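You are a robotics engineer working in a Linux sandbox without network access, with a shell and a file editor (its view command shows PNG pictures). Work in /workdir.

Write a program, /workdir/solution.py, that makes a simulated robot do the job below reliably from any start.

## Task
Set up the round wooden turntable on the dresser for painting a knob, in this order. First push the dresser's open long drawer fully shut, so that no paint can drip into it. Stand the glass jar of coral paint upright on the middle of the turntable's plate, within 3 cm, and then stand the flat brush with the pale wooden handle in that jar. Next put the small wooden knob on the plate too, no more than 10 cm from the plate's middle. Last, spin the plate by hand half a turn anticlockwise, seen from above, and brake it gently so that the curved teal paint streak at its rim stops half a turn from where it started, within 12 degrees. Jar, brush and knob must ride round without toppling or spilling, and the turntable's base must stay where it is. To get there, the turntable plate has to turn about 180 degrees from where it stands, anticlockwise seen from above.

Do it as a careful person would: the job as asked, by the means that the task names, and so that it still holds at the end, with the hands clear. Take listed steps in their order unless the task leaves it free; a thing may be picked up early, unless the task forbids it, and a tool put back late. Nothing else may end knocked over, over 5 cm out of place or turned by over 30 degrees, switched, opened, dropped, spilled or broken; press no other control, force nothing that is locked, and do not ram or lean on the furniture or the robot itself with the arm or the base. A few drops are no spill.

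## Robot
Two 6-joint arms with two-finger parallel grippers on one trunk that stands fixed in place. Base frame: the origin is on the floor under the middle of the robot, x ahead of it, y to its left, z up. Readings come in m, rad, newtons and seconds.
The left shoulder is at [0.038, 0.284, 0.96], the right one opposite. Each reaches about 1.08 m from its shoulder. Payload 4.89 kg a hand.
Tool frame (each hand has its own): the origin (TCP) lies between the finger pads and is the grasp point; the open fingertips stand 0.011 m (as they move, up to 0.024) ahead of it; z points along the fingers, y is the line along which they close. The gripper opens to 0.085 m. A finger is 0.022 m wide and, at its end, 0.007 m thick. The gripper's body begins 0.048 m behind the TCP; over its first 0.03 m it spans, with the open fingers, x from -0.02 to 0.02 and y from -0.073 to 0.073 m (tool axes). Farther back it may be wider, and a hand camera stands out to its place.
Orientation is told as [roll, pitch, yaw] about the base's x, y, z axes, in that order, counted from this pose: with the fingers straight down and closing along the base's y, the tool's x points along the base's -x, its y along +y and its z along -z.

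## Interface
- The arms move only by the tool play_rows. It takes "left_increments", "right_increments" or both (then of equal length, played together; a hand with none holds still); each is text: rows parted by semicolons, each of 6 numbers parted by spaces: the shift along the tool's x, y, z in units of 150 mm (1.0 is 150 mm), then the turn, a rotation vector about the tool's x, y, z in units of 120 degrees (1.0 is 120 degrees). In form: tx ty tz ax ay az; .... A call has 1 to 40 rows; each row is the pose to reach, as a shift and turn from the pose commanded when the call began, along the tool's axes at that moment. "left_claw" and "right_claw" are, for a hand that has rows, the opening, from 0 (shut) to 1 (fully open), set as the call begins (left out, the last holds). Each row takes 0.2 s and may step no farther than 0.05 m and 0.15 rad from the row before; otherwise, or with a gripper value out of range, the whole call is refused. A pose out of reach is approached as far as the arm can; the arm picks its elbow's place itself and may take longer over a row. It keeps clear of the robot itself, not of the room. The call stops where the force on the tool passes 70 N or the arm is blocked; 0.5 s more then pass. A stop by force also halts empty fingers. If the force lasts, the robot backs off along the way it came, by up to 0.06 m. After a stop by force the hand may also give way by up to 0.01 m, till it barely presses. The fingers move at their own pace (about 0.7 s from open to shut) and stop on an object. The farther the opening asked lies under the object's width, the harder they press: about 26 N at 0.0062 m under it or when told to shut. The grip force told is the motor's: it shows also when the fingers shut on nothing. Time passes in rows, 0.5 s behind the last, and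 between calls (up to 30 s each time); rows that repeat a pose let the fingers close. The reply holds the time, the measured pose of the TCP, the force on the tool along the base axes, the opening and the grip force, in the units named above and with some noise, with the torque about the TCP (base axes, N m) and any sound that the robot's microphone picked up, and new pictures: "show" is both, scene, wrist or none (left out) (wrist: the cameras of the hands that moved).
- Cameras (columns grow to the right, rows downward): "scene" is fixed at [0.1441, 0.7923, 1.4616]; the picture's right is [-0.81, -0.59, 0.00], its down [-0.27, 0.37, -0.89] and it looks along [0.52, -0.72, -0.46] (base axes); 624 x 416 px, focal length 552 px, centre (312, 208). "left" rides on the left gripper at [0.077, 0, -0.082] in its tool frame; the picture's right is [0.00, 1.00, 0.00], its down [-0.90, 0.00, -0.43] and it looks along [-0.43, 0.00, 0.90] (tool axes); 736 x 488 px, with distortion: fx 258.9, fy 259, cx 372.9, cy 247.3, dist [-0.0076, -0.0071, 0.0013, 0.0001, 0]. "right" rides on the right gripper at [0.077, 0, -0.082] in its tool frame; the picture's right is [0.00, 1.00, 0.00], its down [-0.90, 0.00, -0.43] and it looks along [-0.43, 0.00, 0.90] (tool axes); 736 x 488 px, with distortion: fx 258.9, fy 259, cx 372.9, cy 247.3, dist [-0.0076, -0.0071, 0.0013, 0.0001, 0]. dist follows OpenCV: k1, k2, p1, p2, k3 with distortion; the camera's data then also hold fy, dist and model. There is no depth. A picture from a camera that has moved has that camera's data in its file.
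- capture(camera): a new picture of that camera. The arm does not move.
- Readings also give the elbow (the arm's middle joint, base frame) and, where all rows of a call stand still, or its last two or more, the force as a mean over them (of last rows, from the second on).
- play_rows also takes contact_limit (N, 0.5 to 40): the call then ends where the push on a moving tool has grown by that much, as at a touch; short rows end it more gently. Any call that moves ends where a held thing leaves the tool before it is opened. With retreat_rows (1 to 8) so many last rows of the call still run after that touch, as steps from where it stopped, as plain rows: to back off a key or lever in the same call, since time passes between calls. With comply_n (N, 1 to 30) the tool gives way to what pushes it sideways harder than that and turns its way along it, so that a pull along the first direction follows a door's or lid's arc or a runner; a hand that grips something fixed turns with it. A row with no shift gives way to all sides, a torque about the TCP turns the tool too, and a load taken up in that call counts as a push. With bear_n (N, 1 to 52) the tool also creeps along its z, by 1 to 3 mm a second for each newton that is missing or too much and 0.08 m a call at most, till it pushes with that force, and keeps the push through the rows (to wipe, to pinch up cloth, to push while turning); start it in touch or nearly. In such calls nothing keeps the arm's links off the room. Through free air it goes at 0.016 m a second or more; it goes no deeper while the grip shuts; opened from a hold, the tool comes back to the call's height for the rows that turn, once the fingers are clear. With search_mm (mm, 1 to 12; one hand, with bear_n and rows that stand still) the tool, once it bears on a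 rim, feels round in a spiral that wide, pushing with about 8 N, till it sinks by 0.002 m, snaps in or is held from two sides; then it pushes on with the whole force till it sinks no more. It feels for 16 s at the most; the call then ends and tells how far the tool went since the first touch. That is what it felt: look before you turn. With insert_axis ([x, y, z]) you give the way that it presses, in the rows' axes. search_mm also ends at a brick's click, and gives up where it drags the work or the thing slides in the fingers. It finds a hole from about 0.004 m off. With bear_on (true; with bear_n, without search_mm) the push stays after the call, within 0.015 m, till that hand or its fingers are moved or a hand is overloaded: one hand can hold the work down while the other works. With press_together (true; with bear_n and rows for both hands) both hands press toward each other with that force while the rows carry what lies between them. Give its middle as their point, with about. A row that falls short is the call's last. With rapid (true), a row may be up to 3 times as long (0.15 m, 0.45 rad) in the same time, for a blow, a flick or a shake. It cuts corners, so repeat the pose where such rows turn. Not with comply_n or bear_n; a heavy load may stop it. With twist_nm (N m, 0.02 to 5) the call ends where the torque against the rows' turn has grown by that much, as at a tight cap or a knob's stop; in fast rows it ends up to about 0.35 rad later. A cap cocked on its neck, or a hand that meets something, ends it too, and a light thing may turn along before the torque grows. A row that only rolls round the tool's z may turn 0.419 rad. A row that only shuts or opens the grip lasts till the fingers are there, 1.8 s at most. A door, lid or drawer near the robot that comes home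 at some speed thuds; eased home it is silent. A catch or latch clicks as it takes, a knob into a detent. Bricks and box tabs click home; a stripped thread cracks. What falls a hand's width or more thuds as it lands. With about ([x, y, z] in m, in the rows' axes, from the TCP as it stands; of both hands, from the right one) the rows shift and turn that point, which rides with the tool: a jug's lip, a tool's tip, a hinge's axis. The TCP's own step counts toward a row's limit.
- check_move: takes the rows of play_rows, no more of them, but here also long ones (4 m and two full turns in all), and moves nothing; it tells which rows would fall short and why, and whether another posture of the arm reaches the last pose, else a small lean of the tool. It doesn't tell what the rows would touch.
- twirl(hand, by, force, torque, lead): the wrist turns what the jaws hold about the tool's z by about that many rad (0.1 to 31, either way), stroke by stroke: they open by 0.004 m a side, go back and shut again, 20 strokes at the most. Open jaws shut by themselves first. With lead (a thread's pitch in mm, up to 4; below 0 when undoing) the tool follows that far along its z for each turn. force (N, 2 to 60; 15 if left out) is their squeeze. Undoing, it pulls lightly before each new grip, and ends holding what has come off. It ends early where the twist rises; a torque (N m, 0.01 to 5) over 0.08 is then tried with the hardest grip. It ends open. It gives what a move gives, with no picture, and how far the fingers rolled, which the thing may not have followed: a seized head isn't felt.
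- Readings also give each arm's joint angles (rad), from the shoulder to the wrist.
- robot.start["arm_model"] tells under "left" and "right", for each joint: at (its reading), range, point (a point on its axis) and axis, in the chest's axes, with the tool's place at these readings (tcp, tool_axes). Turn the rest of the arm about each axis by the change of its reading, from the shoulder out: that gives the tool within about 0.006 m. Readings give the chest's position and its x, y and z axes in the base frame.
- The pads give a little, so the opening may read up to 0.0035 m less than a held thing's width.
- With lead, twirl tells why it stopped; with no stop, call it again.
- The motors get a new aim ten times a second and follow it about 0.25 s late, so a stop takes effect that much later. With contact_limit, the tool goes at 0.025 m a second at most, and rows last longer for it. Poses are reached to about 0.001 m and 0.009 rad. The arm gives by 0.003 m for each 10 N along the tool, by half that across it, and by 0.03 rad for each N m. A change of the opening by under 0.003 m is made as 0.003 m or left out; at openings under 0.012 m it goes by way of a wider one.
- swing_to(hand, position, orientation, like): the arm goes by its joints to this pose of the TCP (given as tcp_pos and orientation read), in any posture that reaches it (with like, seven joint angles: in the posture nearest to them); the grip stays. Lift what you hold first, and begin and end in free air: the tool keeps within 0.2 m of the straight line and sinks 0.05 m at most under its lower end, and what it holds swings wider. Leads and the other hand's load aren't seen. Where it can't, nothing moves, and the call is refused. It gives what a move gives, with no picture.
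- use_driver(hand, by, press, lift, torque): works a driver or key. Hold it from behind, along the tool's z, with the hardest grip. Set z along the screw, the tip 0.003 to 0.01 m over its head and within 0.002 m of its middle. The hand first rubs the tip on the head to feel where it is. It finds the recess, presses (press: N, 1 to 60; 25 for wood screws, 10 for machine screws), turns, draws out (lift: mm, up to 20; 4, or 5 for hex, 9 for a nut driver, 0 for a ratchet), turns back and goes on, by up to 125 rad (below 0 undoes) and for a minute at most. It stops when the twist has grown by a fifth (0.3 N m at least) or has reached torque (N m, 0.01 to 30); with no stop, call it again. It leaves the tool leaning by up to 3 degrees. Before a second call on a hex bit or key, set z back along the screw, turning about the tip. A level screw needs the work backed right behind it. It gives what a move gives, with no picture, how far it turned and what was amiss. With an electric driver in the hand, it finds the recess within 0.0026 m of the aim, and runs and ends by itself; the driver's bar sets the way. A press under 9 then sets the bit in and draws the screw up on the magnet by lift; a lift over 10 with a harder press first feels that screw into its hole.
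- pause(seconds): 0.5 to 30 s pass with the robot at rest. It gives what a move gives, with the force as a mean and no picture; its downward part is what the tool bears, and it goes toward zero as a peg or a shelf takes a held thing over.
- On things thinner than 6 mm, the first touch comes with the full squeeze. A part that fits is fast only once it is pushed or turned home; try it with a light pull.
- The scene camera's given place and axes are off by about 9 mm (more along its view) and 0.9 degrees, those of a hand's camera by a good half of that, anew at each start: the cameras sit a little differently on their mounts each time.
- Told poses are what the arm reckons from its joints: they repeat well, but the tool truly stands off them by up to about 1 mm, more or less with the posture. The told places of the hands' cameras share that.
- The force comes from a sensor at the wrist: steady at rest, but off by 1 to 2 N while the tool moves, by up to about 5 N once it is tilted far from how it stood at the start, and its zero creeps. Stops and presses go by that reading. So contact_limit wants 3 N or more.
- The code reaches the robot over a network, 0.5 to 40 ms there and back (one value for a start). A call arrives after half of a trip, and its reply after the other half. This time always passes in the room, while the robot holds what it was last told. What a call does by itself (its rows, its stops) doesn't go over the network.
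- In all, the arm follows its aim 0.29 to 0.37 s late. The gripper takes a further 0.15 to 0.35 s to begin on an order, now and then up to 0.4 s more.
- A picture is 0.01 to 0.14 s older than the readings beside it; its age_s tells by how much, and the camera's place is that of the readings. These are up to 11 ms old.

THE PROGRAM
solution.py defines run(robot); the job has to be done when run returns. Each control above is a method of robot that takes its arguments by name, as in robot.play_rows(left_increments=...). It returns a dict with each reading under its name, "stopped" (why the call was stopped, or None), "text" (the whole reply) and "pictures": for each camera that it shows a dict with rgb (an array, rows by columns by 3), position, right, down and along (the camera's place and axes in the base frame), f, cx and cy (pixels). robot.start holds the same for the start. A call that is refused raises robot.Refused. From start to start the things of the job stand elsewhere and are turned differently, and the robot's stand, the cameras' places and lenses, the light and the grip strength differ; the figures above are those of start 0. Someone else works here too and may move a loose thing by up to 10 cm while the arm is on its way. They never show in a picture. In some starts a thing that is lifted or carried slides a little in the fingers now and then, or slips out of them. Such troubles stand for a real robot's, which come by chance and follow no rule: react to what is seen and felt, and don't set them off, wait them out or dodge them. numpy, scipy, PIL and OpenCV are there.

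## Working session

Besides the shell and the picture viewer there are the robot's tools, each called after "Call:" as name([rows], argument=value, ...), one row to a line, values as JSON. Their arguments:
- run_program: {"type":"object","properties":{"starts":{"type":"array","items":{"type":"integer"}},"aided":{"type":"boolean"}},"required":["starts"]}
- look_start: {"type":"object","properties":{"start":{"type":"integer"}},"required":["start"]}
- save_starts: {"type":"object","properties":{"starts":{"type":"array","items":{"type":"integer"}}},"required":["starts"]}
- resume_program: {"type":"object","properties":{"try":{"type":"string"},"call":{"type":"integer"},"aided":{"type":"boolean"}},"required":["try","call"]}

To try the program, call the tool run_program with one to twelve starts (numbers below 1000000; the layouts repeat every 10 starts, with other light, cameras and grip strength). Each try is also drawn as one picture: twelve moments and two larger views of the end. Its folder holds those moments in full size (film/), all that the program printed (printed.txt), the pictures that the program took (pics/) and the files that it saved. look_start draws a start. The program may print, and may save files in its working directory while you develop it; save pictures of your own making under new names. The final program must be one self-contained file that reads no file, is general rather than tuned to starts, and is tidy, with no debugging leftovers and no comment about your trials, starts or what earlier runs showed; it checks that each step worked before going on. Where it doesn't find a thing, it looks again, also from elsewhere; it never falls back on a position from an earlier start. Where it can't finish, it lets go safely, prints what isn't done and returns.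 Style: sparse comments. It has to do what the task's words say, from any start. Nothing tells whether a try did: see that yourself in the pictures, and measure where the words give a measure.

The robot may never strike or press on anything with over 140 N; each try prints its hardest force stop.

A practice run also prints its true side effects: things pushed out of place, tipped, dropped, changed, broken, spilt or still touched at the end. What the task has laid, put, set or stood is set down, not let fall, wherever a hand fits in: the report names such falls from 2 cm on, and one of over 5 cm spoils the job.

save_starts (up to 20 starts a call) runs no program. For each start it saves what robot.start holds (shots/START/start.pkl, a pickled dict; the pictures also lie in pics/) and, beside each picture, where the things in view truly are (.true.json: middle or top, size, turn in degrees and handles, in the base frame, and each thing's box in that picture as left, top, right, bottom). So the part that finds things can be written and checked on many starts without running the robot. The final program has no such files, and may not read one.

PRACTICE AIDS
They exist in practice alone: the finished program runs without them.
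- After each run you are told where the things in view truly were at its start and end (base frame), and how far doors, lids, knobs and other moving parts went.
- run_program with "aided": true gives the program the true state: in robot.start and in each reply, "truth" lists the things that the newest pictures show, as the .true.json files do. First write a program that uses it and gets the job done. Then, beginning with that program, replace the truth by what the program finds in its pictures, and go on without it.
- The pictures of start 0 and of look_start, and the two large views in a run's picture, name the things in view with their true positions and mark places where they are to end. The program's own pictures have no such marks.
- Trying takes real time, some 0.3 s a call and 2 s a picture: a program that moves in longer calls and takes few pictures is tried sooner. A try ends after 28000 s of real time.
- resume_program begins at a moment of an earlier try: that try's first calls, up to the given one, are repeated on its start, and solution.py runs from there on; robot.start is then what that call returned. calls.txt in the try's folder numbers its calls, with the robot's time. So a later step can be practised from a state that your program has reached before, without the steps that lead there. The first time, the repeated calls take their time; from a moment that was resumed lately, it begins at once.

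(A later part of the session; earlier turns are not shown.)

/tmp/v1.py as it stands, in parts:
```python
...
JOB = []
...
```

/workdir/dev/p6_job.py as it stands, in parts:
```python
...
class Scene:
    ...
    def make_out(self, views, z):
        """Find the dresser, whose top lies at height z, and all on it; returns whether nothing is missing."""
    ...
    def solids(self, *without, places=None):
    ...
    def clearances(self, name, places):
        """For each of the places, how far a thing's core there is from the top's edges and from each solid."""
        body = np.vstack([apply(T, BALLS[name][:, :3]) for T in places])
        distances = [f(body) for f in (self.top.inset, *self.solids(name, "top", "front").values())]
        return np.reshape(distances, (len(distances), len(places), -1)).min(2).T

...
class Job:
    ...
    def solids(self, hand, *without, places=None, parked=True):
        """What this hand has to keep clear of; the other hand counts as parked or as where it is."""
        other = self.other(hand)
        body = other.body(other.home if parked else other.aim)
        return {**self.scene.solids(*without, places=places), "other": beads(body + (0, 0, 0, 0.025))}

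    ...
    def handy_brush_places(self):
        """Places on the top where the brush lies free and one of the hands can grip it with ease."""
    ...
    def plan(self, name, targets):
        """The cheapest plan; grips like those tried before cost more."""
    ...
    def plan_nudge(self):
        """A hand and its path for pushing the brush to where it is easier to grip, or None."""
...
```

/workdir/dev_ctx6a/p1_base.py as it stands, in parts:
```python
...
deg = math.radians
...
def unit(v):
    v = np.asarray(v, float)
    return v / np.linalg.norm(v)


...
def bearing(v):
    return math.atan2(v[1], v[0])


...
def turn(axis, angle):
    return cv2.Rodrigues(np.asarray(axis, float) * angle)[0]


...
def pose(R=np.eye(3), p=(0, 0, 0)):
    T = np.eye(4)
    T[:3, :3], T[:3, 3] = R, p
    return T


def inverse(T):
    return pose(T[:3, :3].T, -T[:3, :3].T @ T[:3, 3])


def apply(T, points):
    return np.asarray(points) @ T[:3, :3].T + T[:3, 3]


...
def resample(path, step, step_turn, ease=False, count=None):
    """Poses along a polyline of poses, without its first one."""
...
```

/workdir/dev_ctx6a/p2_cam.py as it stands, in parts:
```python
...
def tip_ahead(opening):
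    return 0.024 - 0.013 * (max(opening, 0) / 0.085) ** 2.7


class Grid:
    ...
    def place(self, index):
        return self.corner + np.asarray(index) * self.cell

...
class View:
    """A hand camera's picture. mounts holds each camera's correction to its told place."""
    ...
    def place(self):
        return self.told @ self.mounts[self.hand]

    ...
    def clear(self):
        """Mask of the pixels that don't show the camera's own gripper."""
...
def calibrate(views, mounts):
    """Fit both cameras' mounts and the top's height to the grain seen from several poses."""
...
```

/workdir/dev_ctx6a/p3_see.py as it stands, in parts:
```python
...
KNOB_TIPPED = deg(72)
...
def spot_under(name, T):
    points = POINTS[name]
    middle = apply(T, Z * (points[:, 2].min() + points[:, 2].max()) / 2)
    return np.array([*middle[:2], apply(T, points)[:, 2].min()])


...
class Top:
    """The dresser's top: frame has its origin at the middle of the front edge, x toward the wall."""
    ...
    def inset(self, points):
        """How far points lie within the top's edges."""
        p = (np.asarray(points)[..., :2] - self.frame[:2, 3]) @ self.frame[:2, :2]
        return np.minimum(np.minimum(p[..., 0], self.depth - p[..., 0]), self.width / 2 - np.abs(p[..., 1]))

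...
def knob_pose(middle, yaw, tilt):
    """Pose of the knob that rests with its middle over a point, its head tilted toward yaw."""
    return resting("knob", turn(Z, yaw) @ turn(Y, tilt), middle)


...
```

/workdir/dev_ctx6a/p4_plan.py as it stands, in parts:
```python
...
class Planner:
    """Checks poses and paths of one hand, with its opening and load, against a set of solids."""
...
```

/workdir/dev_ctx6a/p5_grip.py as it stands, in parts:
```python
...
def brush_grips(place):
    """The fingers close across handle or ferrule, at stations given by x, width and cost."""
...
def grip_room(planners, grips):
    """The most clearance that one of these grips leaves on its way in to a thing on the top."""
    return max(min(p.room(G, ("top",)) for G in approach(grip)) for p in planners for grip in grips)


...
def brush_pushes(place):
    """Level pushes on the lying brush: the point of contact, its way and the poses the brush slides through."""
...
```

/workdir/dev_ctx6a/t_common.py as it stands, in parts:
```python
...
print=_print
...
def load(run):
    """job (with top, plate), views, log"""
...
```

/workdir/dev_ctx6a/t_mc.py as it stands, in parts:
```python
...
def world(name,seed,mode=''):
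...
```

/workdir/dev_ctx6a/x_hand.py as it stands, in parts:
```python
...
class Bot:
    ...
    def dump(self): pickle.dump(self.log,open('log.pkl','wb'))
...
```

```bash
cd /workdir/dev && grep -n "def onward" -A 62 p6_job.py; cat t_common.py; cat t_mc.py; cat t12.py
```

```text
298:    def onward(self, name, place, hand, grip, targets, limit=math.inf):
299-        """The cheapest plan for the thing once it is gripped, or None where each costs more than limit."""
300-        scene, solids, held = self.scene, self.solids(hand, name), inverse(place) @ grip.pose
301-        empty = Planner(hand, solids, grip.opening)
302-        loaded = Planner(hand, solids, grip.width, carried(inverse(held), BALLS[name]))
303-        options, first, under = [], hand.arm.solve(grip.pose, hand.arm.rest), scene.support(name, place)
304-        for extra, goal in targets(hand, place, grip):
305-            last = hand.reach(goal @ held) if grip.cost + extra < limit else None
306-            if last is not None:
307-                room = empty.room(goal @ held, scene.support(name, goal), last)
308-                options.append((grip.cost + extra + tightness(room) + 0.15 * np.abs(last - first).max(), goal))
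309-        for cost, goal in sorted((o for o in options if o[0] < limit), key=lambda o: o[0])[:8]:
310-            at, down = goal @ held, [T @ held for T in descent(name, goal)]
311-            if is_standing_brush(name, goal):
312-                legs, away = None, [at @ pose(p=(0, 0, -0.05)), shifted(at @ pose(p=(0, 0, -0.1)), Z * 0.03)]
313-            else:
314-                legs = next((p for p in level_paths(grip.pose, at) if loaded.clears(sum(p, []), under)), None)
315-                away = approach(grip._replace(pose=at))[1::-1]
316-            if legs is None and name != "jar":
317-                ups = lifts(grip.pose, scene.outward(name, place))
318-                lift = next((p for p in ups if loaded.clears([grip.pose, *p], under, 0)), None)
319-                way = lift and loaded.route(lift[-1], down[0])
320-                legs = way and [lift, way]
321-            if legs and empty.line([*down, at, *away], scene.support(name, goal), 0.002) >= 0.002:
322-                return Plan(cost, hand, grip, goal, legs, away)
323-        return None
324-
325-    def complete(self, name, hand, grip, targets, limit=math.inf):
326-        """The cheapest plan that begins with this grip and costs less than limit, or None."""
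327-        place = self.scene.places[name]
328-        empty, under = Planner(hand, self.solids(hand, name), grip.opening), self.scene.support(name, place)
329-        cost = grip.cost + tightness(empty.room(grip.pose, under))
330-        if cost >= limit or empty.line(approach(grip), under, 0.002) < 0.002:
331-            return None
332-        return self.onward(name, place, hand, grip._replace(cost=cost), targets, limit)
333-
334-    def plan(self, name, targets):
335-        """The cheapest plan; grips like those tried before cost more."""
336-        repeats = lambda G: sum(np.all(np.less(gap(G, T), (0.012, 0.25))) for T in self.tried)
337-        grips = [(hand, grip._replace(cost=grip.cost + 0.4 * repeats(grip.pose)))
338-                 for hand in self.hands for grip in GRIPS[name](hand, self.scene.places[name])]
339-        best = None
340-        for hand, grip in sorted(grips, key=lambda g: g[1].cost):
341-            limit = best.cost - 0.1 if best else math.inf
342-            if grip.cost < limit and hand.reach(grip.pose) is not None:
343-                best = self.complete(name, hand, grip, targets, limit) or best
344-        return best
345-
346-    def plan_nudge(self):
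347-        """A hand and its path for pushing the brush to where it is easier to grip, or None."""
348-        scene, options = self.scene, []
349-        planners = [Planner(hand, self.solids(hand, "brush"), 0.047) for hand in self.hands]
350-        for contact, way, slide in brush_pushes(scene.places["brush"]):
351-            now, *later = scene.clearances("brush", slide)
352-            if np.all(later > np.minimum(now - 0.002, 0.01)):
353-                room = grip_room(planners, list(brush_grips(slide[-1]))[::4])
354-                options.append((0.05 * np.linalg.norm(way) - min(room, 0.02), contact, way))
355-        fingers = [(hand, Planner(hand, self.solids(hand), 0), Planner(hand, self.solids(hand, "brush"), 0))
356-                   for hand in self.hands]
357-        for (_, contact, way), tilt, swing, (hand, coming, pushing) in itertools.product(
358-                sorted(options, key=lambda o: o[0]), (10, 25, 40), (*SWINGS, -110, 110), fingers):
359-            R = tool(contact, hand.toward(contact) + deg(swing), deg(tilt))[:3, :3]
360-            behind = contact - 0.022 * unit(way) - tip_ahead(0) * R[:, 2]
import glob,pickle,time,json,sys,types,os
os.chdir('/tmp'); sys.path.insert(0,'/workdir/dev')
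for f in sorted(glob.glob('/workdir/dev/p[1-9]_*.py'))+['/workdir/dev/x_debug.py']: exec(compile(open(f).read(),f,'exec'))
print=_print
from mont import mont
def u8(a): return np.clip(a,0,255).astype(np.uint8)
def load(run):
    """job (with top, plate), views, log"""
    d=f'/workdir/runs/{run}'; L=pickle.load(open(d+'/log.pkl','rb')); c=pickle.load(open(d+'/cal.pkl','rb'))
    i=int(run.split('start')[1]); s=pickle.load(open(f'/workdir/shots/{i%10}/start.pkl','rb')); JOB.clear()
    j=Job(types.SimpleNamespace(start=s))
    if isinstance(c,tuple): j.mounts.update(c[0]); j.z=c[1]+0.0007
    else:
        j.mounts.update(c['mounts']); S=j.scene; S.top=Top(*c['top']); S.plate=c['plate']; S.clutter=c['clutter']; S.marks=c['marks']; j.z=S.top.z
    L=[l for l in L if l['hand']!='scene']
    return j,[View(l['hand'],l['pic'],j.mounts,l['opening']) for l in L],L
def show(v):
    c=classes(v); col={'yellow':(110,110,0),'coral':(255,0,0),'tan':(255,200,200),'grey':(0,160,255),'dark':(120,0,160),'teal':(0,255,0)}
    return u8(sum(c[k][...,None]*np.array(col[k]) for k in col)*(0.4+0.6*v.clear[...,None]))
def truth(i):
    T={}
    for c in ('left','right','scene'):
        for t in json.load(open(f'/workdir/shots/{i%10}/pics/000_{c}.true.json'))['things']: T[t['name']]=t
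    return T
def gray(a,lo=-1,hi=1): return u8(np.dstack([(a-lo)/(hi-lo)*255]*3))
def crop(v,c,half,size=300,shapes=(),image=None):
    c=np.array(c); uv=v.project(c); r=half/np.linalg.norm(c-v.eye)*259; k=size/2/r
    M=np.array([[k,0,size/2-uv[0]*k],[0,k,size/2-uv[1]*k]]); im=cv2.warpAffine(u8(v.rgb if image is None else image),M,(size,size),flags=cv2.INTER_CUBIC)
    for T,shape,col in shapes:
        for p,_ in shape:
            h=cv2.convexHull(v.project(apply(T,p)).astype(np.float32))[:,0]@M[:,:2].T+M[:,2]
            cv2.polylines(im,[np.round(h*8).astype(np.int32)],True,col,1,cv2.LINE_AA,3)
    return im
from t_common import *
import multiprocessing as mp
RUN={0:'009_start0',1:'009_start1',2:'009_start2',3:'008_start3',4:'009_start4',5:'009_start5',6:'009_start6',7:'009_start7',8:'009_start8',9:'009_start9'}
def world(name,seed,mode=''):
    rng=np.random.default_rng(seed); i=seed%10
    j,V,L=load(RUN[i]); S=j.scene; S.places=dict(L[12]['places'])
    if name!='jar': S.places['jar']=pose(p=S.plate)
    if name=='knob': S.places['brush']=leaning_brush(S.plate,deg(rng.uniform(-100,100)),deg(37))
    for h in j.hands: h.aim=h.home
    first=S.places[name]
    while seed>=10:
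        if name=='brush':
            p=S.plate+rng.uniform(.19,.30)*heading(deg(rng.uniform(-100,5))); p[2]=S.top.z+.008
            if rng.random()<.25: p+=rng.uniform(.03,.1)*heading(rng.uniform(0,7))
            if 'rim' in mode: p=S.plate+rng.uniform(.14,.2)*heading(deg(rng.uniform(-110,5))); p[2]=S.top.z+.008
            if 'rag' in mode: p=S.clutter[:,:3].mean(0)+rng.uniform(.05,.17)*heading(deg(rng.uniform(20,200))); p[2]=S.top.z+.008
            T=pose(turn(Z,rng.uniform(0,2*math.pi)),p)
            if 'rag' in mode:
                b=carried(T,BALLS[name]); d=beads(S.clutter)(b[:,:3])-b[:,3]
                if not (((d<0).mean()>.15 and (d<0).mean()<.6) if 'onrag' in mode else -.008<d.min()<.006): continue
            if 'plate' in mode: T=propped_brush(S.plate+rng.uniform(.06,.2)*heading(deg(rng.uniform(-110,20))),rng.uniform(0,7),S.plate)
            if 'plate' in mode and T[2,3]<S.top.z+.02: continue
        else:
            p=first[:3,3]+rng.uniform(0,.13)*heading(rng.uniform(0,7)); R=np.eye(3)
            if 'plate' in mode: p=S.plate+rng.uniform(.06,.13)*heading(rng.uniform(0,7))
            if 'way' in mode: p=first[:3,3]+(S.plate-first[:3,3])*(1,1,0)*rng.uniform(0,.7)+rng.uniform(0,.05)*heading(rng.uniform(0,7))
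            if 'lie' in mode: R=turn(Z,rng.uniform(0,7))@turn(Y,KNOB_TIPPED)
            if 'head' in mode: R=turn(Y,math.pi)
            T=resting(name,R,p)
        b=carried(T,BALLS[name])
        rim=(np.linalg.norm(b[:,:2]-S.plate[:2],axis=1)-b[:,3]-PLATE_RADIUS).min()
        if ('plate' in mode or rim>(-.03 if 'rim' in mode else -.007 if name=='brush' else .002)) and (S.top.inset(b[:,:3])-b[:,3]).min()>0.002 and min((f(b[:,:3])-b[:,3]).min() for n,f in S.solids(name,'top','plate','front',*['clutter']*('rag' in mode)).items())>.004:
            S.places[name]=T; break
    return j
def one(a):
    name,seed,mode=a
    j=world(*a); S=j.scene; t=time.time(); T=S.places[name]; b=carried(T,BALLS[name])
    s='%d tx %.2f rel %s yaw %d gap %.3f: '%(seed,S.plate[0],(T[:2,3]-S.plate[:2]).round(2),math.degrees(bearing(T[:3,0 if name=='brush' else 2])),(np.linalg.norm(b[:,:2]-S.plate[:2],axis=1)-b[:,3]-PLATE_RADIUS).min())
    out=[]
    for k in range(5):
        for n,targets in enumerate(j.targets(name)):
            p=j.plan(name,targets)
            if p: break
        q=name=='brush' and (not p or p.cost>4.2) and j.plan_nudge()
        if q:
            way=q[1][2][:3,3]-q[1][1][:3,3]; way-=.01*unit(way); c=apply(q[1][1],Z*tip_ahead(0))+.022*unit(way)
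            S.places[name]=min(brush_pushes(S.places[name]),key=lambda o:np.linalg.norm(o[1]-way)+np.linalg.norm((o[0]-c)[:2]))[2][-1]
            out.append('nudge'); continue
        if not p: out.append('NONE'); break
        out.append('%s %.1f'%(['direct','aside','lying'][n],p.cost))
        if n==0: break
        S.places[name]=p.place if n<2 else knob_pose(spot_under(name,p.place),bearing(p.place[:3,2]),KNOB_TIPPED)
    else: out.append('LOOP')
    return s+' '.join(out)+' %.0fs'%(time.time()-t)
if __name__=='__main__':
    name=sys.argv[1]; seeds=eval(sys.argv[2]); mode=sys.argv[3] if len(sys.argv)>3 else ''
    with mp.Pool(2) as P: R=P.map(one,[(name,s,mode) for s in seeds],1)
    for r in R:
        if 'all' in mode or 'NONE' in r or 'LOOP' in r or 'nudge' in r: print(r)
    print(name,mode,len(R),'direct',sum(': direct' in r for r in R),'none',sum('NONE' in r or 'LOOP' in r for r in R))
# whole-job planning with the dresser at other stands and random things
from t_common import *
from builtins import print as _print
import multiprocessing as mp
sys.modules['t_common'].print=lambda *a: None
class Stop(Exception): pass
def one(a):
    tx,ty,seed=a; rng=np.random.default_rng(seed+int(tx*100)*1000+int(ty*100+20)*100000)
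    j,V,L=load('016_start110'); S=j.scene; d=np.array([tx,ty,S.plate[2]])-S.plate
    S.plate=S.plate+d; S.top=Top(shifted(S.top.frame,d),S.top.depth,S.top.width); S.clutter[:,:3]+=d; S.drawer=np.array([-.052,-.25]); S.places={}
    for h in j.hands: h.aim=h.home
    out=[]
    for n in ('jar','knob','brush'):
        while True:
            if n=='brush': T=pose(turn(Z,rng.uniform(0,7)),S.plate+rng.uniform(.19,.30)*heading(deg(rng.uniform(-100,5)))); T[2,3]=S.top.z+.008
            else: T=pose(p=[tx+rng.uniform(-.08,.32),ty+rng.uniform(.13,.49),S.top.z])
            if S.clearances(n,[T]).min()>{'jar':.012,'knob':.03,'brush':.012}[n] and min(np.linalg.norm(T[:3,3]-h.arm.base) for h in j.hands)<1.02: break
        S.places[n]=T
    yaw0=math.degrees(bearing(S.places['brush'][:3,0])); rel=' '.join('%s %s'%(n,(T[:2,3]-S.plate[:2]).round(2)) for n,T in S.places.items())
    try:
        hand,way,above,before=j.plan_push()
        if Planner(hand,j.solids(hand,parked=False),.085).route(hand.home,above) is None: out.append('drawer NOROUTE')
    except Trouble: out.append('drawer NONE')
    S.drawer=None
    for name in THINGS:
        for k in range(5):
            for n,targets in enumerate(j.targets(name)):
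                p=j.plan(name,targets)
                if p: break
            q=name=='brush' and (not p or p.cost>4.2) and j.plan_nudge()
            if q:
                way=q[1][2][:3,3]-q[1][1][:3,3]; way-=.01*unit(way); c=apply(q[1][1],Z*tip_ahead(0))+.022*unit(way)
                S.places[name]=min(brush_pushes(S.places[name]),key=lambda o:np.linalg.norm(o[1]-way)+np.linalg.norm((o[0]-c)[:2]))[2][-1]
                out.append('nudge'); continue
            if not p: out.append(name+' NONE'); return a,rel,out
            if Planner(p.hand,j.solids(p.hand,parked=False),.085).route(p.hand.home,approach(p.grip)[0]) is None: out.append(name+' NOROUTE')
            out.append('%s %s %.1f'%(name[0],'direct' if n==0 else 'aside',p.cost)); S.places[name]=p.place
            if n==0: break
        else: out.append('NOEND'); return a,rel+' yaw0 %d'%yaw0,out
        if name=='brush': S.places[name]=leaning_brush(S.plate,bearing(-p.place[:3,0]),deg(37))
    def stop(hand): raise Stop
    j.clear_for=stop; angles=[]; st=j.stroke
    j.stroke=lambda a:(angles.append(round(math.degrees(a))),st(a))
    try: j.stroke(math.pi)
    except Stop: out.append('spin %d'%angles[-1])
    except Trouble: out.append('spin NONE')
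    return a,rel,out
if __name__=='__main__':
    jobs=[(tx,ty,s) for tx in eval(sys.argv[1]) for ty in eval(sys.argv[2]) for s in eval(sys.argv[3])]
    with mp.Pool(2) as P: R=P.map(one,jobs,1)
    bad=[r for r in R if 'NO' in ' '.join(r[2])]
    for r in bad: _print(*r)
    _print(len(R),'bad',len(bad),'nudges',sum('nudge' in r[2] for r in R),'short spins',sum(r[2][-1].startswith('spin') and r[2][-1]!='spin 180' for r in R))
```

```bash
cd /workdir && for r in 014_start105 016_start115 016_start125; do echo == $r; grep -n -i "plan\|slip\|brush" runs/$r/trace.txt | cut -c1-220 | head -30; done; cat dev/x_debug.py
```

```text
== 014_start105
17:   spot brush [ 1.0033 -0.1501  0.9129] 0.816
18:   fit brush [0.9336 0.3302 0.8885 0.9851] [1.     1.0002 1.     0.9609]
19:  FOUND brush [ 1.002 -0.147  0.913] 162 0
42:  PLAN jar left cost 1.24 grip 1.00 tilt 30 yaw 6 open 0.03 held [-0.009  0.037  0.078] -> tilt 30 yaw -21 [0.76  0.    0.941] axis z 1.00 [2, 1, 2]
71:  PLAN brush None
72:  PLAN brush right cost 3.00 grip 1.04 tilt 42 yaw -18 open 0.047 held [-0.034 -0.     0.019] -> tilt 42 yaw -100 [ 0.7   -0.312  0.913] axis z 1.00 [1, 38]
76:   fit brush [0.9462 0.8494 0.9953 0.982 ] [1.     1.     0.9749 0.8218]
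77:  FOUND brush [ 1.    -0.147  0.913] 163 0
80:   fit brush [  0.9398   0.9699   0.9779 150.8894] [ 1.0007  0.9846  0.1737 -0.0198]
81:  FOUND brush [ 0.999 -0.147  0.913] 163 0
91:  set down brush [0.     0.     0.5432]
94:  PLAN brush right cost 0.42 grip 0.14 tilt 12 yaw 80 open 0.047 held [-0.048 -0.     0.019] -> tilt 47 yaw 6 [0.789 0.004 1.042] axis z 0.52 [1, 29]
97:   fit brush [0.9206 0.9102 0.5817 0.853 ] [0.9998 0.9812 0.7539 0.5862]
98:  FOUND brush [ 0.701 -0.311  0.913] 78 0
101:   fit brush [0.8904 0.7797 0.5091 0.8955] [0.9948 0.9997 1.0111 0.9932]
102:  FOUND brush [ 0.701 -0.312  0.913] 78 0
110:    pic 20 left ['put', 'brush_has_swung', 'watch']
113:  FOUND brush [0.807 0.006 1.157] -174 59
117:  set down brush [0.     0.     0.1481]
127:   brush in jar 6.0 38.0 [0.7959 0.005  1.0349] [1.0493] [0.7064]
128:  FOUND brush [0.796 0.005 1.035] -177 52
129:Done: stand the brush in the jar
130:  PLAN knob left cost 0.31 grip 0.00 tilt 20 yaw -2 open 0.06 held [-0.003  0.     0.028] -> tilt 20 yaw -21 [0.693 0.04  0.941] axis z 1.00 [2, 1, 2]
165:   brush in jar 6.0 38.0 [0.7922 0.0028 1.0339] [0.9572] [0.7575]
166:  FOUND brush [0.792 0.003 1.034] -176 51
200:   brush in jar 186.0 38.0 [ 0.725  -0.0024  1.0353] [0.7664] [0.7586]
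201:  FOUND brush [ 0.725 -0.002  1.035] 3 52
202:Done: see that jar, brush and knob still stand
== 016_start115
17:   spot brush [ 1.0018 -0.148   0.9129] 0.757
18:   fit brush [0.7819 0.4698 0.7835 0.9345] [1.0197 0.9497 1.0308 0.9795]
19:  FOUND brush [ 1.003 -0.147  0.913] 162 0
41:  PLAN jar left cost 1.24 grip 1.00 tilt 30 yaw 6 open 0.03 held [-0.009  0.037  0.078] -> tilt 30 yaw -21 [0.761 0.    0.941] axis z 1.00 [2, 1, 2]
70:  PLAN brush None
71:  PLAN brush right cost 2.86 grip 1.26 tilt 23 yaw -18 open 0.058 held [ 0.041 -0.     0.019] -> tilt 23 yaw -100 [ 0.702 -0.28   0.913] axis z 1.00 [1, 34]
75:   fit brush [0.8852 0.8549 0.9762 0.9644] [1.     0.9999 1.     0.9993]
76:  FOUND brush [ 1.001 -0.147  0.913] 162 0
79:   fit brush [0.8904 0.9343 0.9502 0.8745] [1.     1.     0.9867 0.7446]
80:  FOUND brush [ 1.001 -0.147  0.913] 162 0
90:  set down brush [0.     0.     0.5432]
93:  PLAN brush right cost 0.47 grip 0.18 tilt 12 yaw 80 open 0.047 held [-0.048  0.     0.019] -> tilt 47 yaw 6 [0.792 0.005 1.042] axis z 0.52 [1, 33]
96:   fit brush [0.8479 0.9118 0.6358 0.9533] [0.9993 1.0026 0.9972 0.9992]
97:  FOUND brush [ 0.704 -0.278  0.913] 79 0
100:   fit brush [0.8545 0.8784 0.447  0.9495] [0.9997 0.8785 0.7797 0.7651]
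101:  FOUND brush [ 0.704 -0.277  0.913] 79 0
109:    pic 20 left ['put', 'brush_has_swung', 'watch']
112:  FOUND brush [0.807 0.006 1.159] -174 60
116:  set down brush [ 0.      0.     -2.6173]
126:   brush in jar 6.0 38.0 [0.7962 0.0023 1.0348] [0.9057] [0.817]
127:  FOUND brush [0.796 0.002 1.035] -168 52
128:Done: stand the brush in the jar
129:  PLAN knob left cost 0.28 grip 0.00 tilt 20 yaw -2 open 0.06 held [-0.003  0.     0.028] -> tilt 20 yaw -21 [0.694 0.04  0.941] axis z 1.00 [2, 1, 2]
166:   brush in jar 6.0 38.0 [0.7976 0.0052 1.0362] [0.8992] [0.7848]
167:  FOUND brush [0.798 0.005 1.036] -172 53
204:   brush in jar 192.0 38.0 [ 0.7244 -0.0056  1.0353] [0.6051] [0.7461]
205:  FOUND brush [ 0.724 -0.006  1.035] 8 52
206:Done: see that jar, brush and knob still stand
== 016_start125
17:   spot brush [ 1.0011 -0.148   0.9122] 0.75
18:   fit brush [0.8781 0.3408 0.8323 0.97  ] [0.9269 0.9996 0.9981 0.8796]
19:  FOUND brush [ 1.002 -0.147  0.912] 163 0
41:  PLAN jar left cost 1.24 grip 1.00 tilt 30 yaw 6 open 0.03 held [-0.01   0.037  0.078] -> tilt 30 yaw -21 [0.759 0.001 0.94 ] axis z 1.00 [2, 1, 2]
70:  PLAN brush None
71:  PLAN brush right cost 3.08 grip 1.04 tilt 42 yaw -17 open 0.047 held [-0.034 -0.     0.019] -> tilt 42 yaw 100 [ 0.701 -0.283  0.912] axis z 1.00 [1, 88]
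75:   fit brush [0.9283 0.8567 0.9941 0.9806] [1.     1.     0.9899 0.8009]
76:  FOUND brush [ 1.    -0.146  0.912] 163 0
79:   fit brush [  0.9254   0.9837   0.9767 173.8796] [ 0.9993  0.9764  0.4697 -0.0243]
80:  FOUND brush [ 0.998 -0.146  0.912] 163 0
92:  set down brush [0.     0.     1.7284]
95:  PLAN brush right cost 0.33 grip 0.04 tilt 12 yaw -80 open 0.047 held [-0.048  0.     0.019] -> tilt 47 yaw 36 [0.782 0.02  1.041] axis z 0.52 [1, 30]
98:   fit brush [0.9105 0.9433 0.5751 0.8712] [1.     1.0042 0.876  0.7274]
99:  FOUND brush [ 0.702 -0.282  0.912] -77 0
102:   fit brush [0.9251 0.9348 0.4647 0.8179] [1.0004 0.9985 0.9965 0.9619]
103:  FOUND brush [ 0.702 -0.283  0.912] -78 0
109:Trying again: the brush slipped out of the fingers.
116:   brush in jar 222.0 38.0 [ 0.7054 -0.1168  1.0155] [27.2275] [-0.014]
117:   spot brush [ 0.7191 -0.247   0.9122] 0.552
118:   fit brush [0.8768 0.9418 0.8219 0.9338] [0.9919 1.     1.0428 0.4379]
119:  FOUND brush [ 0.721 -0.247  0.912] -87 0
120:  PLAN brush right cost 0.31 grip 0.04 tilt 12 yaw -87 open 0.047 held [-0.048 -0.     0.019] -> tilt 47 yaw 36 [0.782 0.02  1.041] axis z 0.52 [2, 29]
124:   fit brush [0.9316 0.9239 0.6029 0.773 ] [0.9165 1.0018 0.9882 0.796 ]
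125:  FOUND brush [ 0.72  -0.249  0.912] -87 0
128:   fit brush [0.9312 0.9675 0.425  0.8209] [0.8275 0.9955 1.0001 0.9999]
129:  FOUND brush [ 0.72  -0.247  0.912] -87 0
137:    pic 24 left ['put', 'brush_has_swung', 'watch']
140:  FOUND brush [0.796 0.03  1.157] -144 58
144:  set down brush [0.     0.     1.3333]
154:   brush in jar 36.0 38.0 [0.7852 0.0212 1.0332] [0.7829] [0.9057]


DEBUG = True
LOG = []
import pickle, sys, io, time, traceback
np.set_printoptions(precision=4, suppress=True, linewidth=200)
_run = run
_out = open("trace.txt", "w")
_print = print
def print(*a):
    a = [round(float(v), 3) if isinstance(v, (float, np.floating)) else v for v in a]
    _print(*a, file=_out, flush=True)
    if not str(a[0]).startswith("  ") and not str(a[0]).startswith("Done"):
        _print(*a)
JOB = []
TRUE = {}
NAMES = {"jar": "mixing jar", "knob": "wooden knob", "brush": "flat brush"}
def record(hand, reply):
    truth = {t["name"]: t for t in reply.get("truth") or []}
    TRUE.update({k: dict(v, at=len(LOG)) for k, v in truth.items()})
    j = JOB[0]
    pic = dict(reply["pictures"][hand.name]); pic["rgb"] = np.asarray(pic["rgb"], np.uint8)
    LOG.append(dict(hand=hand.name, pic=pic, opening=float(hand.read("opening")), time=hand.readings["time"], tcp=hand.tcp, truth=truth,
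                    places={k: v.copy() for k, v in j.scene.places.items()}, holds={h.name: (h.holds, h.grip, h.aim) for h in j.hands}, caller=[f.name for f in traceback.extract_stack()[-9:-2]]))
    print("    pic", len(LOG) - 1, hand.name, LOG[-1]["caller"][-3:])
def compare(name, T):
    t = TRUE.get(NAMES[name])
    if T is None:
        print("  FOUND", name, None, t and (t["centre"], t["yaw"], t["tilt"])); return
    c = apply(T, [0, 0, {"jar": 0.0425, "knob": 0.015, "brush": 0}[name]])
    print("  FOUND", name, c.round(3), round(math.degrees(bearing(T[:3, 0]))), round(math.degrees(math.acos(np.clip(T[2, 2], -1, 1)))),
          *(("err", ((c - t["centre"]) * 1000).round(0), "true yaw/tilt", t["yaw"], t["tilt"], "pic", t["at"]) if t else ()))
def describe(name, plan):
    if plan is None:
        print("  PLAN", name, None); return
    z = plan.grip.pose[:3, 2]; held = inverse(JOB[0].scene.places[name]) @ plan.grip.pose if name in JOB[0].scene.places else plan.hand.grip; g = (plan.place @ held)[:3, 2]
    print("  PLAN", name, plan.hand.name, "cost %.2f grip %.2f" % (plan.cost, plan.grip.cost), "tilt %.0f yaw %.0f" % (math.degrees(math.acos(-z[2])), math.degrees(bearing(z))),
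          "open", plan.grip.opening, "held", held[:3, 3].round(3), "-> tilt %.0f yaw %.0f" % (math.degrees(math.acos(-g[2])), math.degrees(bearing(g))), plan.place[:3, 3].round(3), "axis z %.2f" % plan.place[2, 2], [len(l) for l in plan.legs])
def run(robot):
    t = time.process_time()
    try:
        _run(robot)
    finally:
        pickle.dump(LOG, open("log.pkl", "wb"))
        j = JOB[0]
        s = j.scene
        if s.top:
            pickle.dump(dict(mounts=j.mounts, top=(s.top.frame, s.top.depth, s.top.width), plate=s.plate, clutter=s.clutter, marks=s.marks), open("cal.pkl", "wb"))
        print("  cpu", time.process_time() - t)
```

```bash
cd /workdir/dev && cat > t13.py <<'E'
# where does the load travel? min inset over the top, height, rows
from t_mc import *
def stats(j,name,p):
    S=j.scene; held=inverse(S.places[name])@p.grip.pose; at=p.grip.pose; Ts=[]
    for leg in p.legs:
        Ts+=resample([at,*leg],0.018,0.063,True); at=leg[-1]
    c=np.array([spot_under(name,T@inverse(held)) for T in Ts]); mid=np.array([(T@inverse(held))[:3,3] for T in Ts])
    return S.top.inset(mid).min(), mid[:,2].max()-S.top.z, len(Ts), S.top.inset(mid[-1:])[0]
def one(a):
    name,seed,mode=a
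    if isinstance(seed,str):
        j,V,L=load(seed); S=j.scene; S.places=dict(L[12]['places']); S.places['jar']=pose(p=S.plate)
        for h in j.hands: h.aim=h.home
    else: j=world(*a)
    S=j.scene; t=time.time(); T=S.places[name]
    s='%s tx %.2f rel %s yaw %d: '%(seed,S.plate[0],(T[:2,3]-S.plate[:2]).round(2),math.degrees(bearing(T[:3,0 if name=='brush' else 2])))
    out=[]; worst=1; rows=0
    for k in range(5):
        for n,targets in enumerate(j.targets(name)):
            p=j.plan(name,targets)
            if p: break
        q=name=='brush' and (not p or p.cost>4.2) and j.plan_nudge()
        if q:
            way=q[1][2][:3,3]-q[1][1][:3,3]; way-=.01*unit(way); c=apply(q[1][1],Z*tip_ahead(0))+.022*unit(way)
            S.places[name]=min(brush_pushes(S.places[name]),key=lambda o:np.linalg.norm(o[1]-way)+np.linalg.norm((o[0]-c)[:2]))[2][-1]
            out.append('nudge'); continue
        if not p: out.append('NONE'); break
        st=stats(j,name,p); worst=min(worst,st[0]); rows+=st[2]
        out.append('[%s %s %.1f inset %.3f high %.2f rows %d]'%(['direct','aside','lying'][n],p.hand.name[0],p.cost,*st[:3]))
        if n==0: break
        S.places[name]=p.place if n<2 else knob_pose(spot_under(name,p.place),bearing(p.place[:3,2]),KNOB_TIPPED)
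    else: out.append('LOOP')
    return worst,rows,s+' '.join(out)+' %.0fs'%(time.time()-t)
if __name__=='__main__':
    name=sys.argv[1]; seeds=eval(sys.argv[2]); mode=sys.argv[3] if len(sys.argv)>3 else ''
    with mp.Pool(2) as P: R=P.map(one,[(name,s,mode) for s in seeds],1)
    for w,rows,r in R:
        if 'all' in mode or 'NONE' in r or 'LOOP' in r or w<.05 or rows>150: print(r)
    W=np.array([r[0] for r in R]); N=np.array([r[1] for r in R])
    print(name,mode,len(R),'direct',sum(': [direct' in r[2] for r in R),'nudge',sum('nudge' in r[2] for r in R),'none',sum('NONE' in r[2] or 'LOOP' in r[2] for r in R),'inset<0',(W<0).sum(),'<.05',(W<.05).sum(),'<.08',(W<.08).sum(),'rows mean %.0f max %d'%(N.mean(),N.max()))
E
export OMP_NUM_THREADS=1; time python3 t13.py brush "list(range(10))+['014_start105','016_start115','016_start125']" all; time python3 t13.py brush "range(10,90)"; python3 t13.py jar "range(10)" all;  python3 t13.py knob "range(10)" all
```

```text
0 tx 0.71 rel [ 0.26 -0.15] yaw -35: [direct r 0.8 inset 0.095 high 0.30 rows 63] 0s
1 tx 0.71 rel [0.19 0.  ] yaw -71: [aside l 4.0 inset 0.087 high 0.07 rows 29] [direct l 0.6 inset 0.087 high 0.30 rows 71] 15s
2 tx 0.76 rel [ 0.11 -0.18] yaw -15: [direct r 1.9 inset 0.140 high 0.30 rows 74] 1s
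3 tx 0.76 rel [ 0.05 -0.23] yaw 0: [direct r 1.4 inset 0.152 high 0.25 rows 73] 0s
4 tx 0.71 rel [ 0.  -0.2] yaw 0: [direct l 1.7 inset 0.107 high 0.30 rows 77] 1s
5 tx 0.76 rel [ 0.24 -0.15] yaw 162: [aside r 3.0 inset 0.011 high 0.15 rows 55] [direct r 0.4 inset 0.059 high 0.30 rows 58] 6s
6 tx 0.66 rel [ 0.18 -0.06] yaw -98: [aside r 2.8 inset 0.144 high 0.03 rows 13] [direct r 0.3 inset 0.137 high 0.30 rows 44] 6s
7 tx 0.66 rel [ 0.17 -0.14] yaw 93: [direct r 0.3 inset 0.120 high 0.37 rows 73] 0s
8 tx 0.66 rel [ 0.07 -0.19] yaw 173: [direct r 0.3 inset 0.147 high 0.30 rows 43] 0s
9 tx 0.71 rel [ 0.06 -0.23] yaw -8: [direct l 0.8 inset 0.146 high 0.30 rows 74] 0s
014_start105 tx 0.76 rel [ 0.24 -0.15] yaw 162: [aside r 3.0 inset 0.011 high 0.15 rows 55] [direct r 0.4 inset 0.059 high 0.30 rows 58] 6s
016_start115 tx 0.76 rel [ 0.24 -0.15] yaw 161: [aside r 2.9 inset 0.042 high 0.10 rows 48] [direct r 0.5 inset 0.040 high 0.30 rows 62] 6s
016_start125 tx 0.76 rel [ 0.24 -0.15] yaw 162: [aside r 3.1 inset 0.011 high 0.17 rows 134] [direct r 0.3 inset 0.060 high 0.30 rows 46] 6s
brush all 13 direct 7 nudge 0 none 0 inset<0 0 <.05 4 <.08 4 rows mean 88 max 180
43 tx 0.76 rel [-0.07 -0.33] yaw 80: [direct r 0.5 inset 0.044 high 0.30 rows 58] 0s
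55 tx 0.76 rel [ 0.23 -0.06] yaw -88: nudge [aside r 2.6 inset 0.018 high 0.17 rows 61] [direct l 0.3 inset 0.057 high 0.30 rows 52] 16s
80 tx 0.71 rel [-0.08 -0.33] yaw 80: [direct r 0.5 inset 0.038 high 0.30 rows 59] 0s
brush  80 direct 56 nudge 7 none 0 inset<0 0 <.05 3 <.08 10 rows mean 66 max 129
0 tx 0.71 rel [0.32 0.29] yaw 0: [direct l 1.3 inset 0.040 high 0.06 rows 41] 0s
1 tx 0.71 rel [0.24 0.36] yaw 0: [direct l 0.5 inset 0.118 high 0.06 rows 41] 0s
2 tx 0.76 rel [0.11 0.46] yaw 0: [direct l 0.6 inset 0.062 high 0.06 rows 44] 0s
3 tx 0.76 rel [0.07 0.48] yaw 0: [direct l 0.6 inset 0.040 high 0.06 rows 46] 0s
4 tx 0.71 rel [-0.04  0.3 ] yaw 0: [direct l 0.5 inset 0.081 high 0.06 rows 31] 0s
5 tx 0.76 rel [0.29 0.36] yaw 0: [direct l 1.2 inset 0.070 high 0.06 rows 44] 0s
6 tx 0.66 rel [0.14 0.41] yaw 0: [direct l 0.6 inset 0.114 high 0.06 rows 42] 0s
7 tx 0.66 rel [0.31 0.35] yaw 0: [direct l 0.7 inset 0.045 high 0.06 rows 44] 0s
8 tx 0.66 rel [0.05 0.4 ] yaw 0: [direct l 0.6 inset 0.116 high 0.06 rows 40] 0s
9 tx 0.71 rel [0.09 0.24] yaw 0: [direct l 0.5 inset 0.125 high 0.06 rows 27] 0s
jar all 10 direct 10 nudge 0 none 0 inset<0 0 <.05 3 <.08 5 rows mean 40 max 46
0 tx 0.71 rel [0.06 0.46] yaw 0: [direct l 0.4 inset 0.053 high 0.06 rows 42] 0s
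1 tx 0.71 rel [0.18 0.16] yaw 0: [direct l 0.3 inset 0.055 high 0.15 rows 44] 0s
2 tx 0.76 rel [-0.08  0.33] yaw 0: [direct l 0.3 inset 0.042 high 0.06 rows 30] 0s
3 tx 0.76 rel [-0.    0.23] yaw 0: [direct l 0.3 inset 0.052 high 0.06 rows 22] 0s
4 tx 0.71 rel [0.04 0.46] yaw 0: [direct l 0.4 inset 0.051 high 0.06 rows 42] 0s
5 tx 0.76 rel [0.   0.27] yaw 0: [direct l 0.3 inset 0.050 high 0.06 rows 27] 0s
6 tx 0.66 rel [0.12 0.32] yaw 0: [direct l 0.3 inset 0.052 high 0.06 rows 33] 0s
7 tx 0.66 rel [0.23 0.44] yaw 0: [direct l 0.4 inset 0.052 high 0.06 rows 47] 0s
8 tx 0.66 rel [-0.05  0.43] yaw 0: [direct l 0.4 inset 0.052 high 0.06 rows 38] 0s
9 tx 0.71 rel [-0.07  0.46] yaw 0: [direct l 0.4 inset 0.056 high 0.06 rows 41] 0s
knob all 10 direct 10 nudge 0 none 0 inset<0 0 <.05 1 <.08 10 rows mean 37 max 47
real	0m27.020s
user	0m46.221s
sys	0m1.016s

real	1m49.230s
user	3m33.036s
sys	0m2.620s
```

```bash
cd /workdir/dev && cat > t14.py <<'E'
# rebuild a final-build run's scene from its saved pictures
from t13 import *
from PIL import Image
def rebuild(run):
    d=f'/workdir/runs/{run}/pics'; i=int(run.split('start')[1]); s=pickle.load(open(f'/workdir/shots/{i%10}/start.pkl','rb')); JOB.clear()
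    j=Job(types.SimpleNamespace(start=s)); V=[]
    for f in [f for f in sorted(glob.glob(d+'/*.json')) if '/000_' not in f][:10]:
        p=json.load(open(f)); p['rgb']=np.array(Image.open(f[:-4]+'png').convert('RGB')); V.append(View(f.split('_')[-1][:-5],p,j.mounts))
    z=calibrate(V,j.mounts); assert j.scene.make_out(V,z); j.scene.drawer=None
    for h in j.hands: h.aim=h.home
    return j
if __name__=='__main__':
    for run in sys.argv[1:]:
        j=rebuild(run); S=j.scene; S.places['jar']=pose(p=S.plate)
        pickle.dump((S.top.frame,S.top.depth,S.top.width,S.plate,S.clutter,S.places),open(f'/tmp/scene_{run}.pkl','wb'))
        for n,targets in enumerate(j.targets('brush')):
            p=j.plan('brush',targets)
            if p: break
        print(run,n,p.hand.name,p.cost,stats(j,'brush',p),p.place[:3,3],math.degrees(bearing(p.place[:3,0])))
        held=inverse(S.places['brush'])@p.grip.pose
        print(np.array([(T@inverse(held))[:3,3] for T in sum(p.legs,[])])[::6].round(2).tolist())
        print('rag',S.clutter[:,:2].min(0),S.clutter[:,:2].max(0),len(S.clutter))
E
export OMP_NUM_THREADS=1; head -c 600 /workdir/runs/018_start5765/pics/002_left.json; echo; python3 t14.py 018_start5765 017_start135 2>&1 | grep -v "^  "
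```

```text
{"position": [0.3391, 0.2502, 1.2903], "right": [0.0002, 1.0, 0.0017], "down": [0.7048, -0.0014, 0.7094], "along": [0.7094, 0.0011, -0.7048], "f": 258.9, "cx": 372.9, "cy": 247.3, "fy": 259.0, "dist": [-0.0076, -0.0071, 0.0013, 0.0001, 0], "model": "radial", "age_s": 0.109}
018_start5765 1 right 3.0778815621715365 (np.float64(0.008962052579164092), np.float64(0.17226776337616623), 134, np.float64(0.05814126171413352)) [ 0.7004 -0.284   0.9133] -80.00000000000003
[[1.0, -0.15, 0.96], [0.95, -0.15, 1.08], [0.94, -0.16, 1.07], [0.93, -0.17, 1.07], [0.91, -0.18, 1.07], [0.9, -0.19, 1.07], [0.88, -0.2, 1.07], [0.86, -0.21, 1.07], [0.84, -0.23, 1.07], [0.82, -0.25, 1.06], [0.79, -0.26, 1.06], [0.76, -0.28, 1.05], [0.72, -0.28, 1.05], [0.68, -0.29, 1.05], [0.67, -0.29, 1.01]]
rag [ 0.7544 -0.482 ] [ 0.9584 -0.278 ] 220
017_start135 1 right 2.9993071787097865 (np.float64(0.011528605219129906), np.float64(0.14643902064187597), 55, np.float64(0.05999999999999994)) [ 0.7023 -0.31    0.9124] 80.0
[[1.0, -0.15, 0.96], [0.96, -0.17, 0.98], [0.9, -0.2, 1.0], [0.84, -0.22, 1.01], [0.77, -0.26, 1.03], [0.69, -0.29, 1.05], [0.69, -0.31, 0.98]]
rag [ 0.7563 -0.478 ] [ 0.9603 -0.274 ] 210
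```

```bash
cd /workdir/dev && cat > t15.py <<'E'
from t13 import *
def scene_from(run):
    s=pickle.load(open(f'/workdir/shots/5/start.pkl','rb')); JOB.clear(); j=Job(types.SimpleNamespace(start=s)); S=j.scene
    f,d,w,S.plate,S.clutter,S.places=pickle.load(open(f'/tmp/scene_{run}.pkl','rb')); S.top=Top(f,d,w)
    for h in j.hands: h.aim=h.home
    return j
if __name__=='__main__':
    j=scene_from('018_start5765'); S=j.scene
    H=sorted(j.handy_brush_places(),key=lambda o:o[0]); print(len(H))
    for c,T in H[:40]: print(round(c,2),T[:2,3].round(3),round(math.degrees(bearing(T[:3,0]))),'inset %.3f'%S.top.inset(T[None,:3,3])[0])
    planners = [Planner(hand, j.solids(hand, "brush"), 0.047) for hand in j.hands]
    for x in (.72,.76,.8,.84,.88):
      for y in (-.2,-.215,-.23):
        for yaw in (180,200):
            T=pose(turn(Z,deg(yaw)),(x,y,S.top.z+.008)); print(x,y,yaw,'clear %.3f'%S.clearances('brush',[T]).min(),'room',[round(grip_room([p],[next(brush_grips(T))]),3) for p in planners], 'any',round(grip_room(planners,list(brush_grips(T))[:36]),3))
E
export OMP_NUM_THREADS=1; python3 t15.py
```

```text
571
0.56 [ 0.94  -0.164] 80 inset 0.174
0.56 [ 0.94  -0.134] 80 inset 0.174
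0.61 [ 0.97  -0.164] 60 inset 0.144
0.61 [ 0.97  -0.134] 60 inset 0.144
0.65 [ 0.97  -0.104] 60 inset 0.144
0.66 [ 0.94  -0.164] 60 inset 0.174
0.66 [ 0.94  -0.134] 60 inset 0.174
0.67 [ 1.    -0.164] 40 inset 0.114
0.67 [ 1.    -0.134] 40 inset 0.114
0.71 [ 0.97  -0.164] 40 inset 0.144
0.71 [ 0.97  -0.134] 40 inset 0.144
0.72 [ 0.91  -0.164] 60 inset 0.204
0.73 [ 1.    -0.194] 40 inset 0.114
0.75 [ 0.97  -0.194] 40 inset 0.144
0.77 [ 0.94  -0.164] 40 inset 0.174
0.78 [ 0.88  -0.164] 60 inset 0.234
0.79 [ 0.94  -0.194] 40 inset 0.174
0.82 [ 0.97  -0.164] 20 inset 0.144
0.86 [ 0.97  -0.194] 20 inset 0.144
0.86 [ 0.91  -0.164] 40 inset 0.204
0.89 [ 0.91  -0.134] 60 inset 0.204
0.89 [ 0.91  -0.194] 40 inset 0.204
0.9 [ 0.94  -0.194] 20 inset 0.174
0.91 [ 0.94  -0.224] -60 inset 0.174
0.92 [ 0.97  -0.164] 0 inset 0.144
0.94 [ 0.97  -0.194] -40 inset 0.144
0.94 [ 0.97  -0.134] 20 inset 0.144
0.95 [ 0.91  -0.194] 20 inset 0.204
0.96 [ 0.97  -0.194] 0 inset 0.144
0.99 [ 0.97  -0.224] -40 inset 0.144
0.99 [ 0.94  -0.164] 20 inset 0.174
1.0 [ 0.97  -0.164] -20 inset 0.144
1.0 [ 0.94  -0.194] 0 inset 0.174
1.01 [ 0.97  -0.104] 40 inset 0.144
1.02 [ 0.94  -0.224] -40 inset 0.174
1.03 [ 0.94  -0.134] 40 inset 0.174
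1.04 [0.79  0.316] 160 inset 0.150
1.04 [ 0.97  -0.194] -20 inset 0.144
1.04 [ 0.94  -0.104] 60 inset 0.174
1.04 [ 0.97  -0.254] -40 inset 0.144
0.72 -0.2 180 clear -0.021 room [-1.0, -1.0] any 0.004
0.72 -0.2 200 clear -0.019 room [-1.0, np.float64(-0.007)] any -0.0
0.72 -0.215 180 clear -0.021 room [-1.0, -1.0] any 0.018
0.72 -0.215 200 clear -0.019 room [-1.0, np.float64(0.002)] any 0.013
0.72 -0.23 180 clear -0.021 room [-1.0, -1.0] any 0.012
0.72 -0.23 200 clear -0.019 room [-1.0, np.float64(0.016)] any 0.021
0.76 -0.2 180 clear 0.019 room [-1.0, -1.0] any 0.01
0.76 -0.2 200 clear 0.021 room [-1.0, np.float64(-0.003)] any -0.002
0.76 -0.215 180 clear 0.019 room [-1.0, -1.0] any 0.024
0.76 -0.215 200 clear 0.021 room [-1.0, np.float64(0.006)] any 0.011
0.76 -0.23 180 clear 0.019 room [-1.0, -1.0] any 0.014
0.76 -0.23 200 clear 0.021 room [-1.0, np.float64(0.019)] any 0.024
0.8 -0.2 180 clear 0.039 room [-1.0, -1.0] any 0.021
0.8 -0.2 200 clear 0.042 room [-1.0, -1.0] any 0.005
0.8 -0.215 180 clear 0.045 room [-1.0, -1.0] any 0.029
0.8 -0.215 200 clear 0.028 room [-1.0, -1.0] any 0.018
0.8 -0.23 180 clear 0.031 room [-1.0, -1.0] any 0.017
0.8 -0.23 200 clear 0.014 room [-1.0, -1.0] any 0.029
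0.84 -0.2 180 clear 0.039 room [-1.0, -1.0] any 0.04
0.84 -0.2 200 clear 0.029 room [-1.0, -1.0] any 0.023
0.84 -0.215 180 clear 0.045 room [-1.0, -1.0] any 0.033
0.84 -0.215 200 clear 0.015 room [-1.0, -1.0] any 0.033
0.84 -0.23 180 clear 0.031 room [-1.0, -1.0] any 0.02
0.84 -0.23 200 clear 0.002 room [-1.0, -1.0] any 0.033
0.88 -0.2 180 clear 0.040 room [-1.0, -1.0] any 0.045
0.88 -0.2 200 clear 0.029 room [-1.0, -1.0] any 0.042
0.88 -0.215 180 clear 0.047 room [-1.0, -1.0] any 0.034
0.88 -0.215 200 clear 0.014 room [-1.0, -1.0] any 0.045
0.88 -0.23 180 clear 0.032 room [-1.0, -1.0] any 0.022
0.88 -0.23 200 clear 0.001 room [-1.0, -1.0] any 0.035
```

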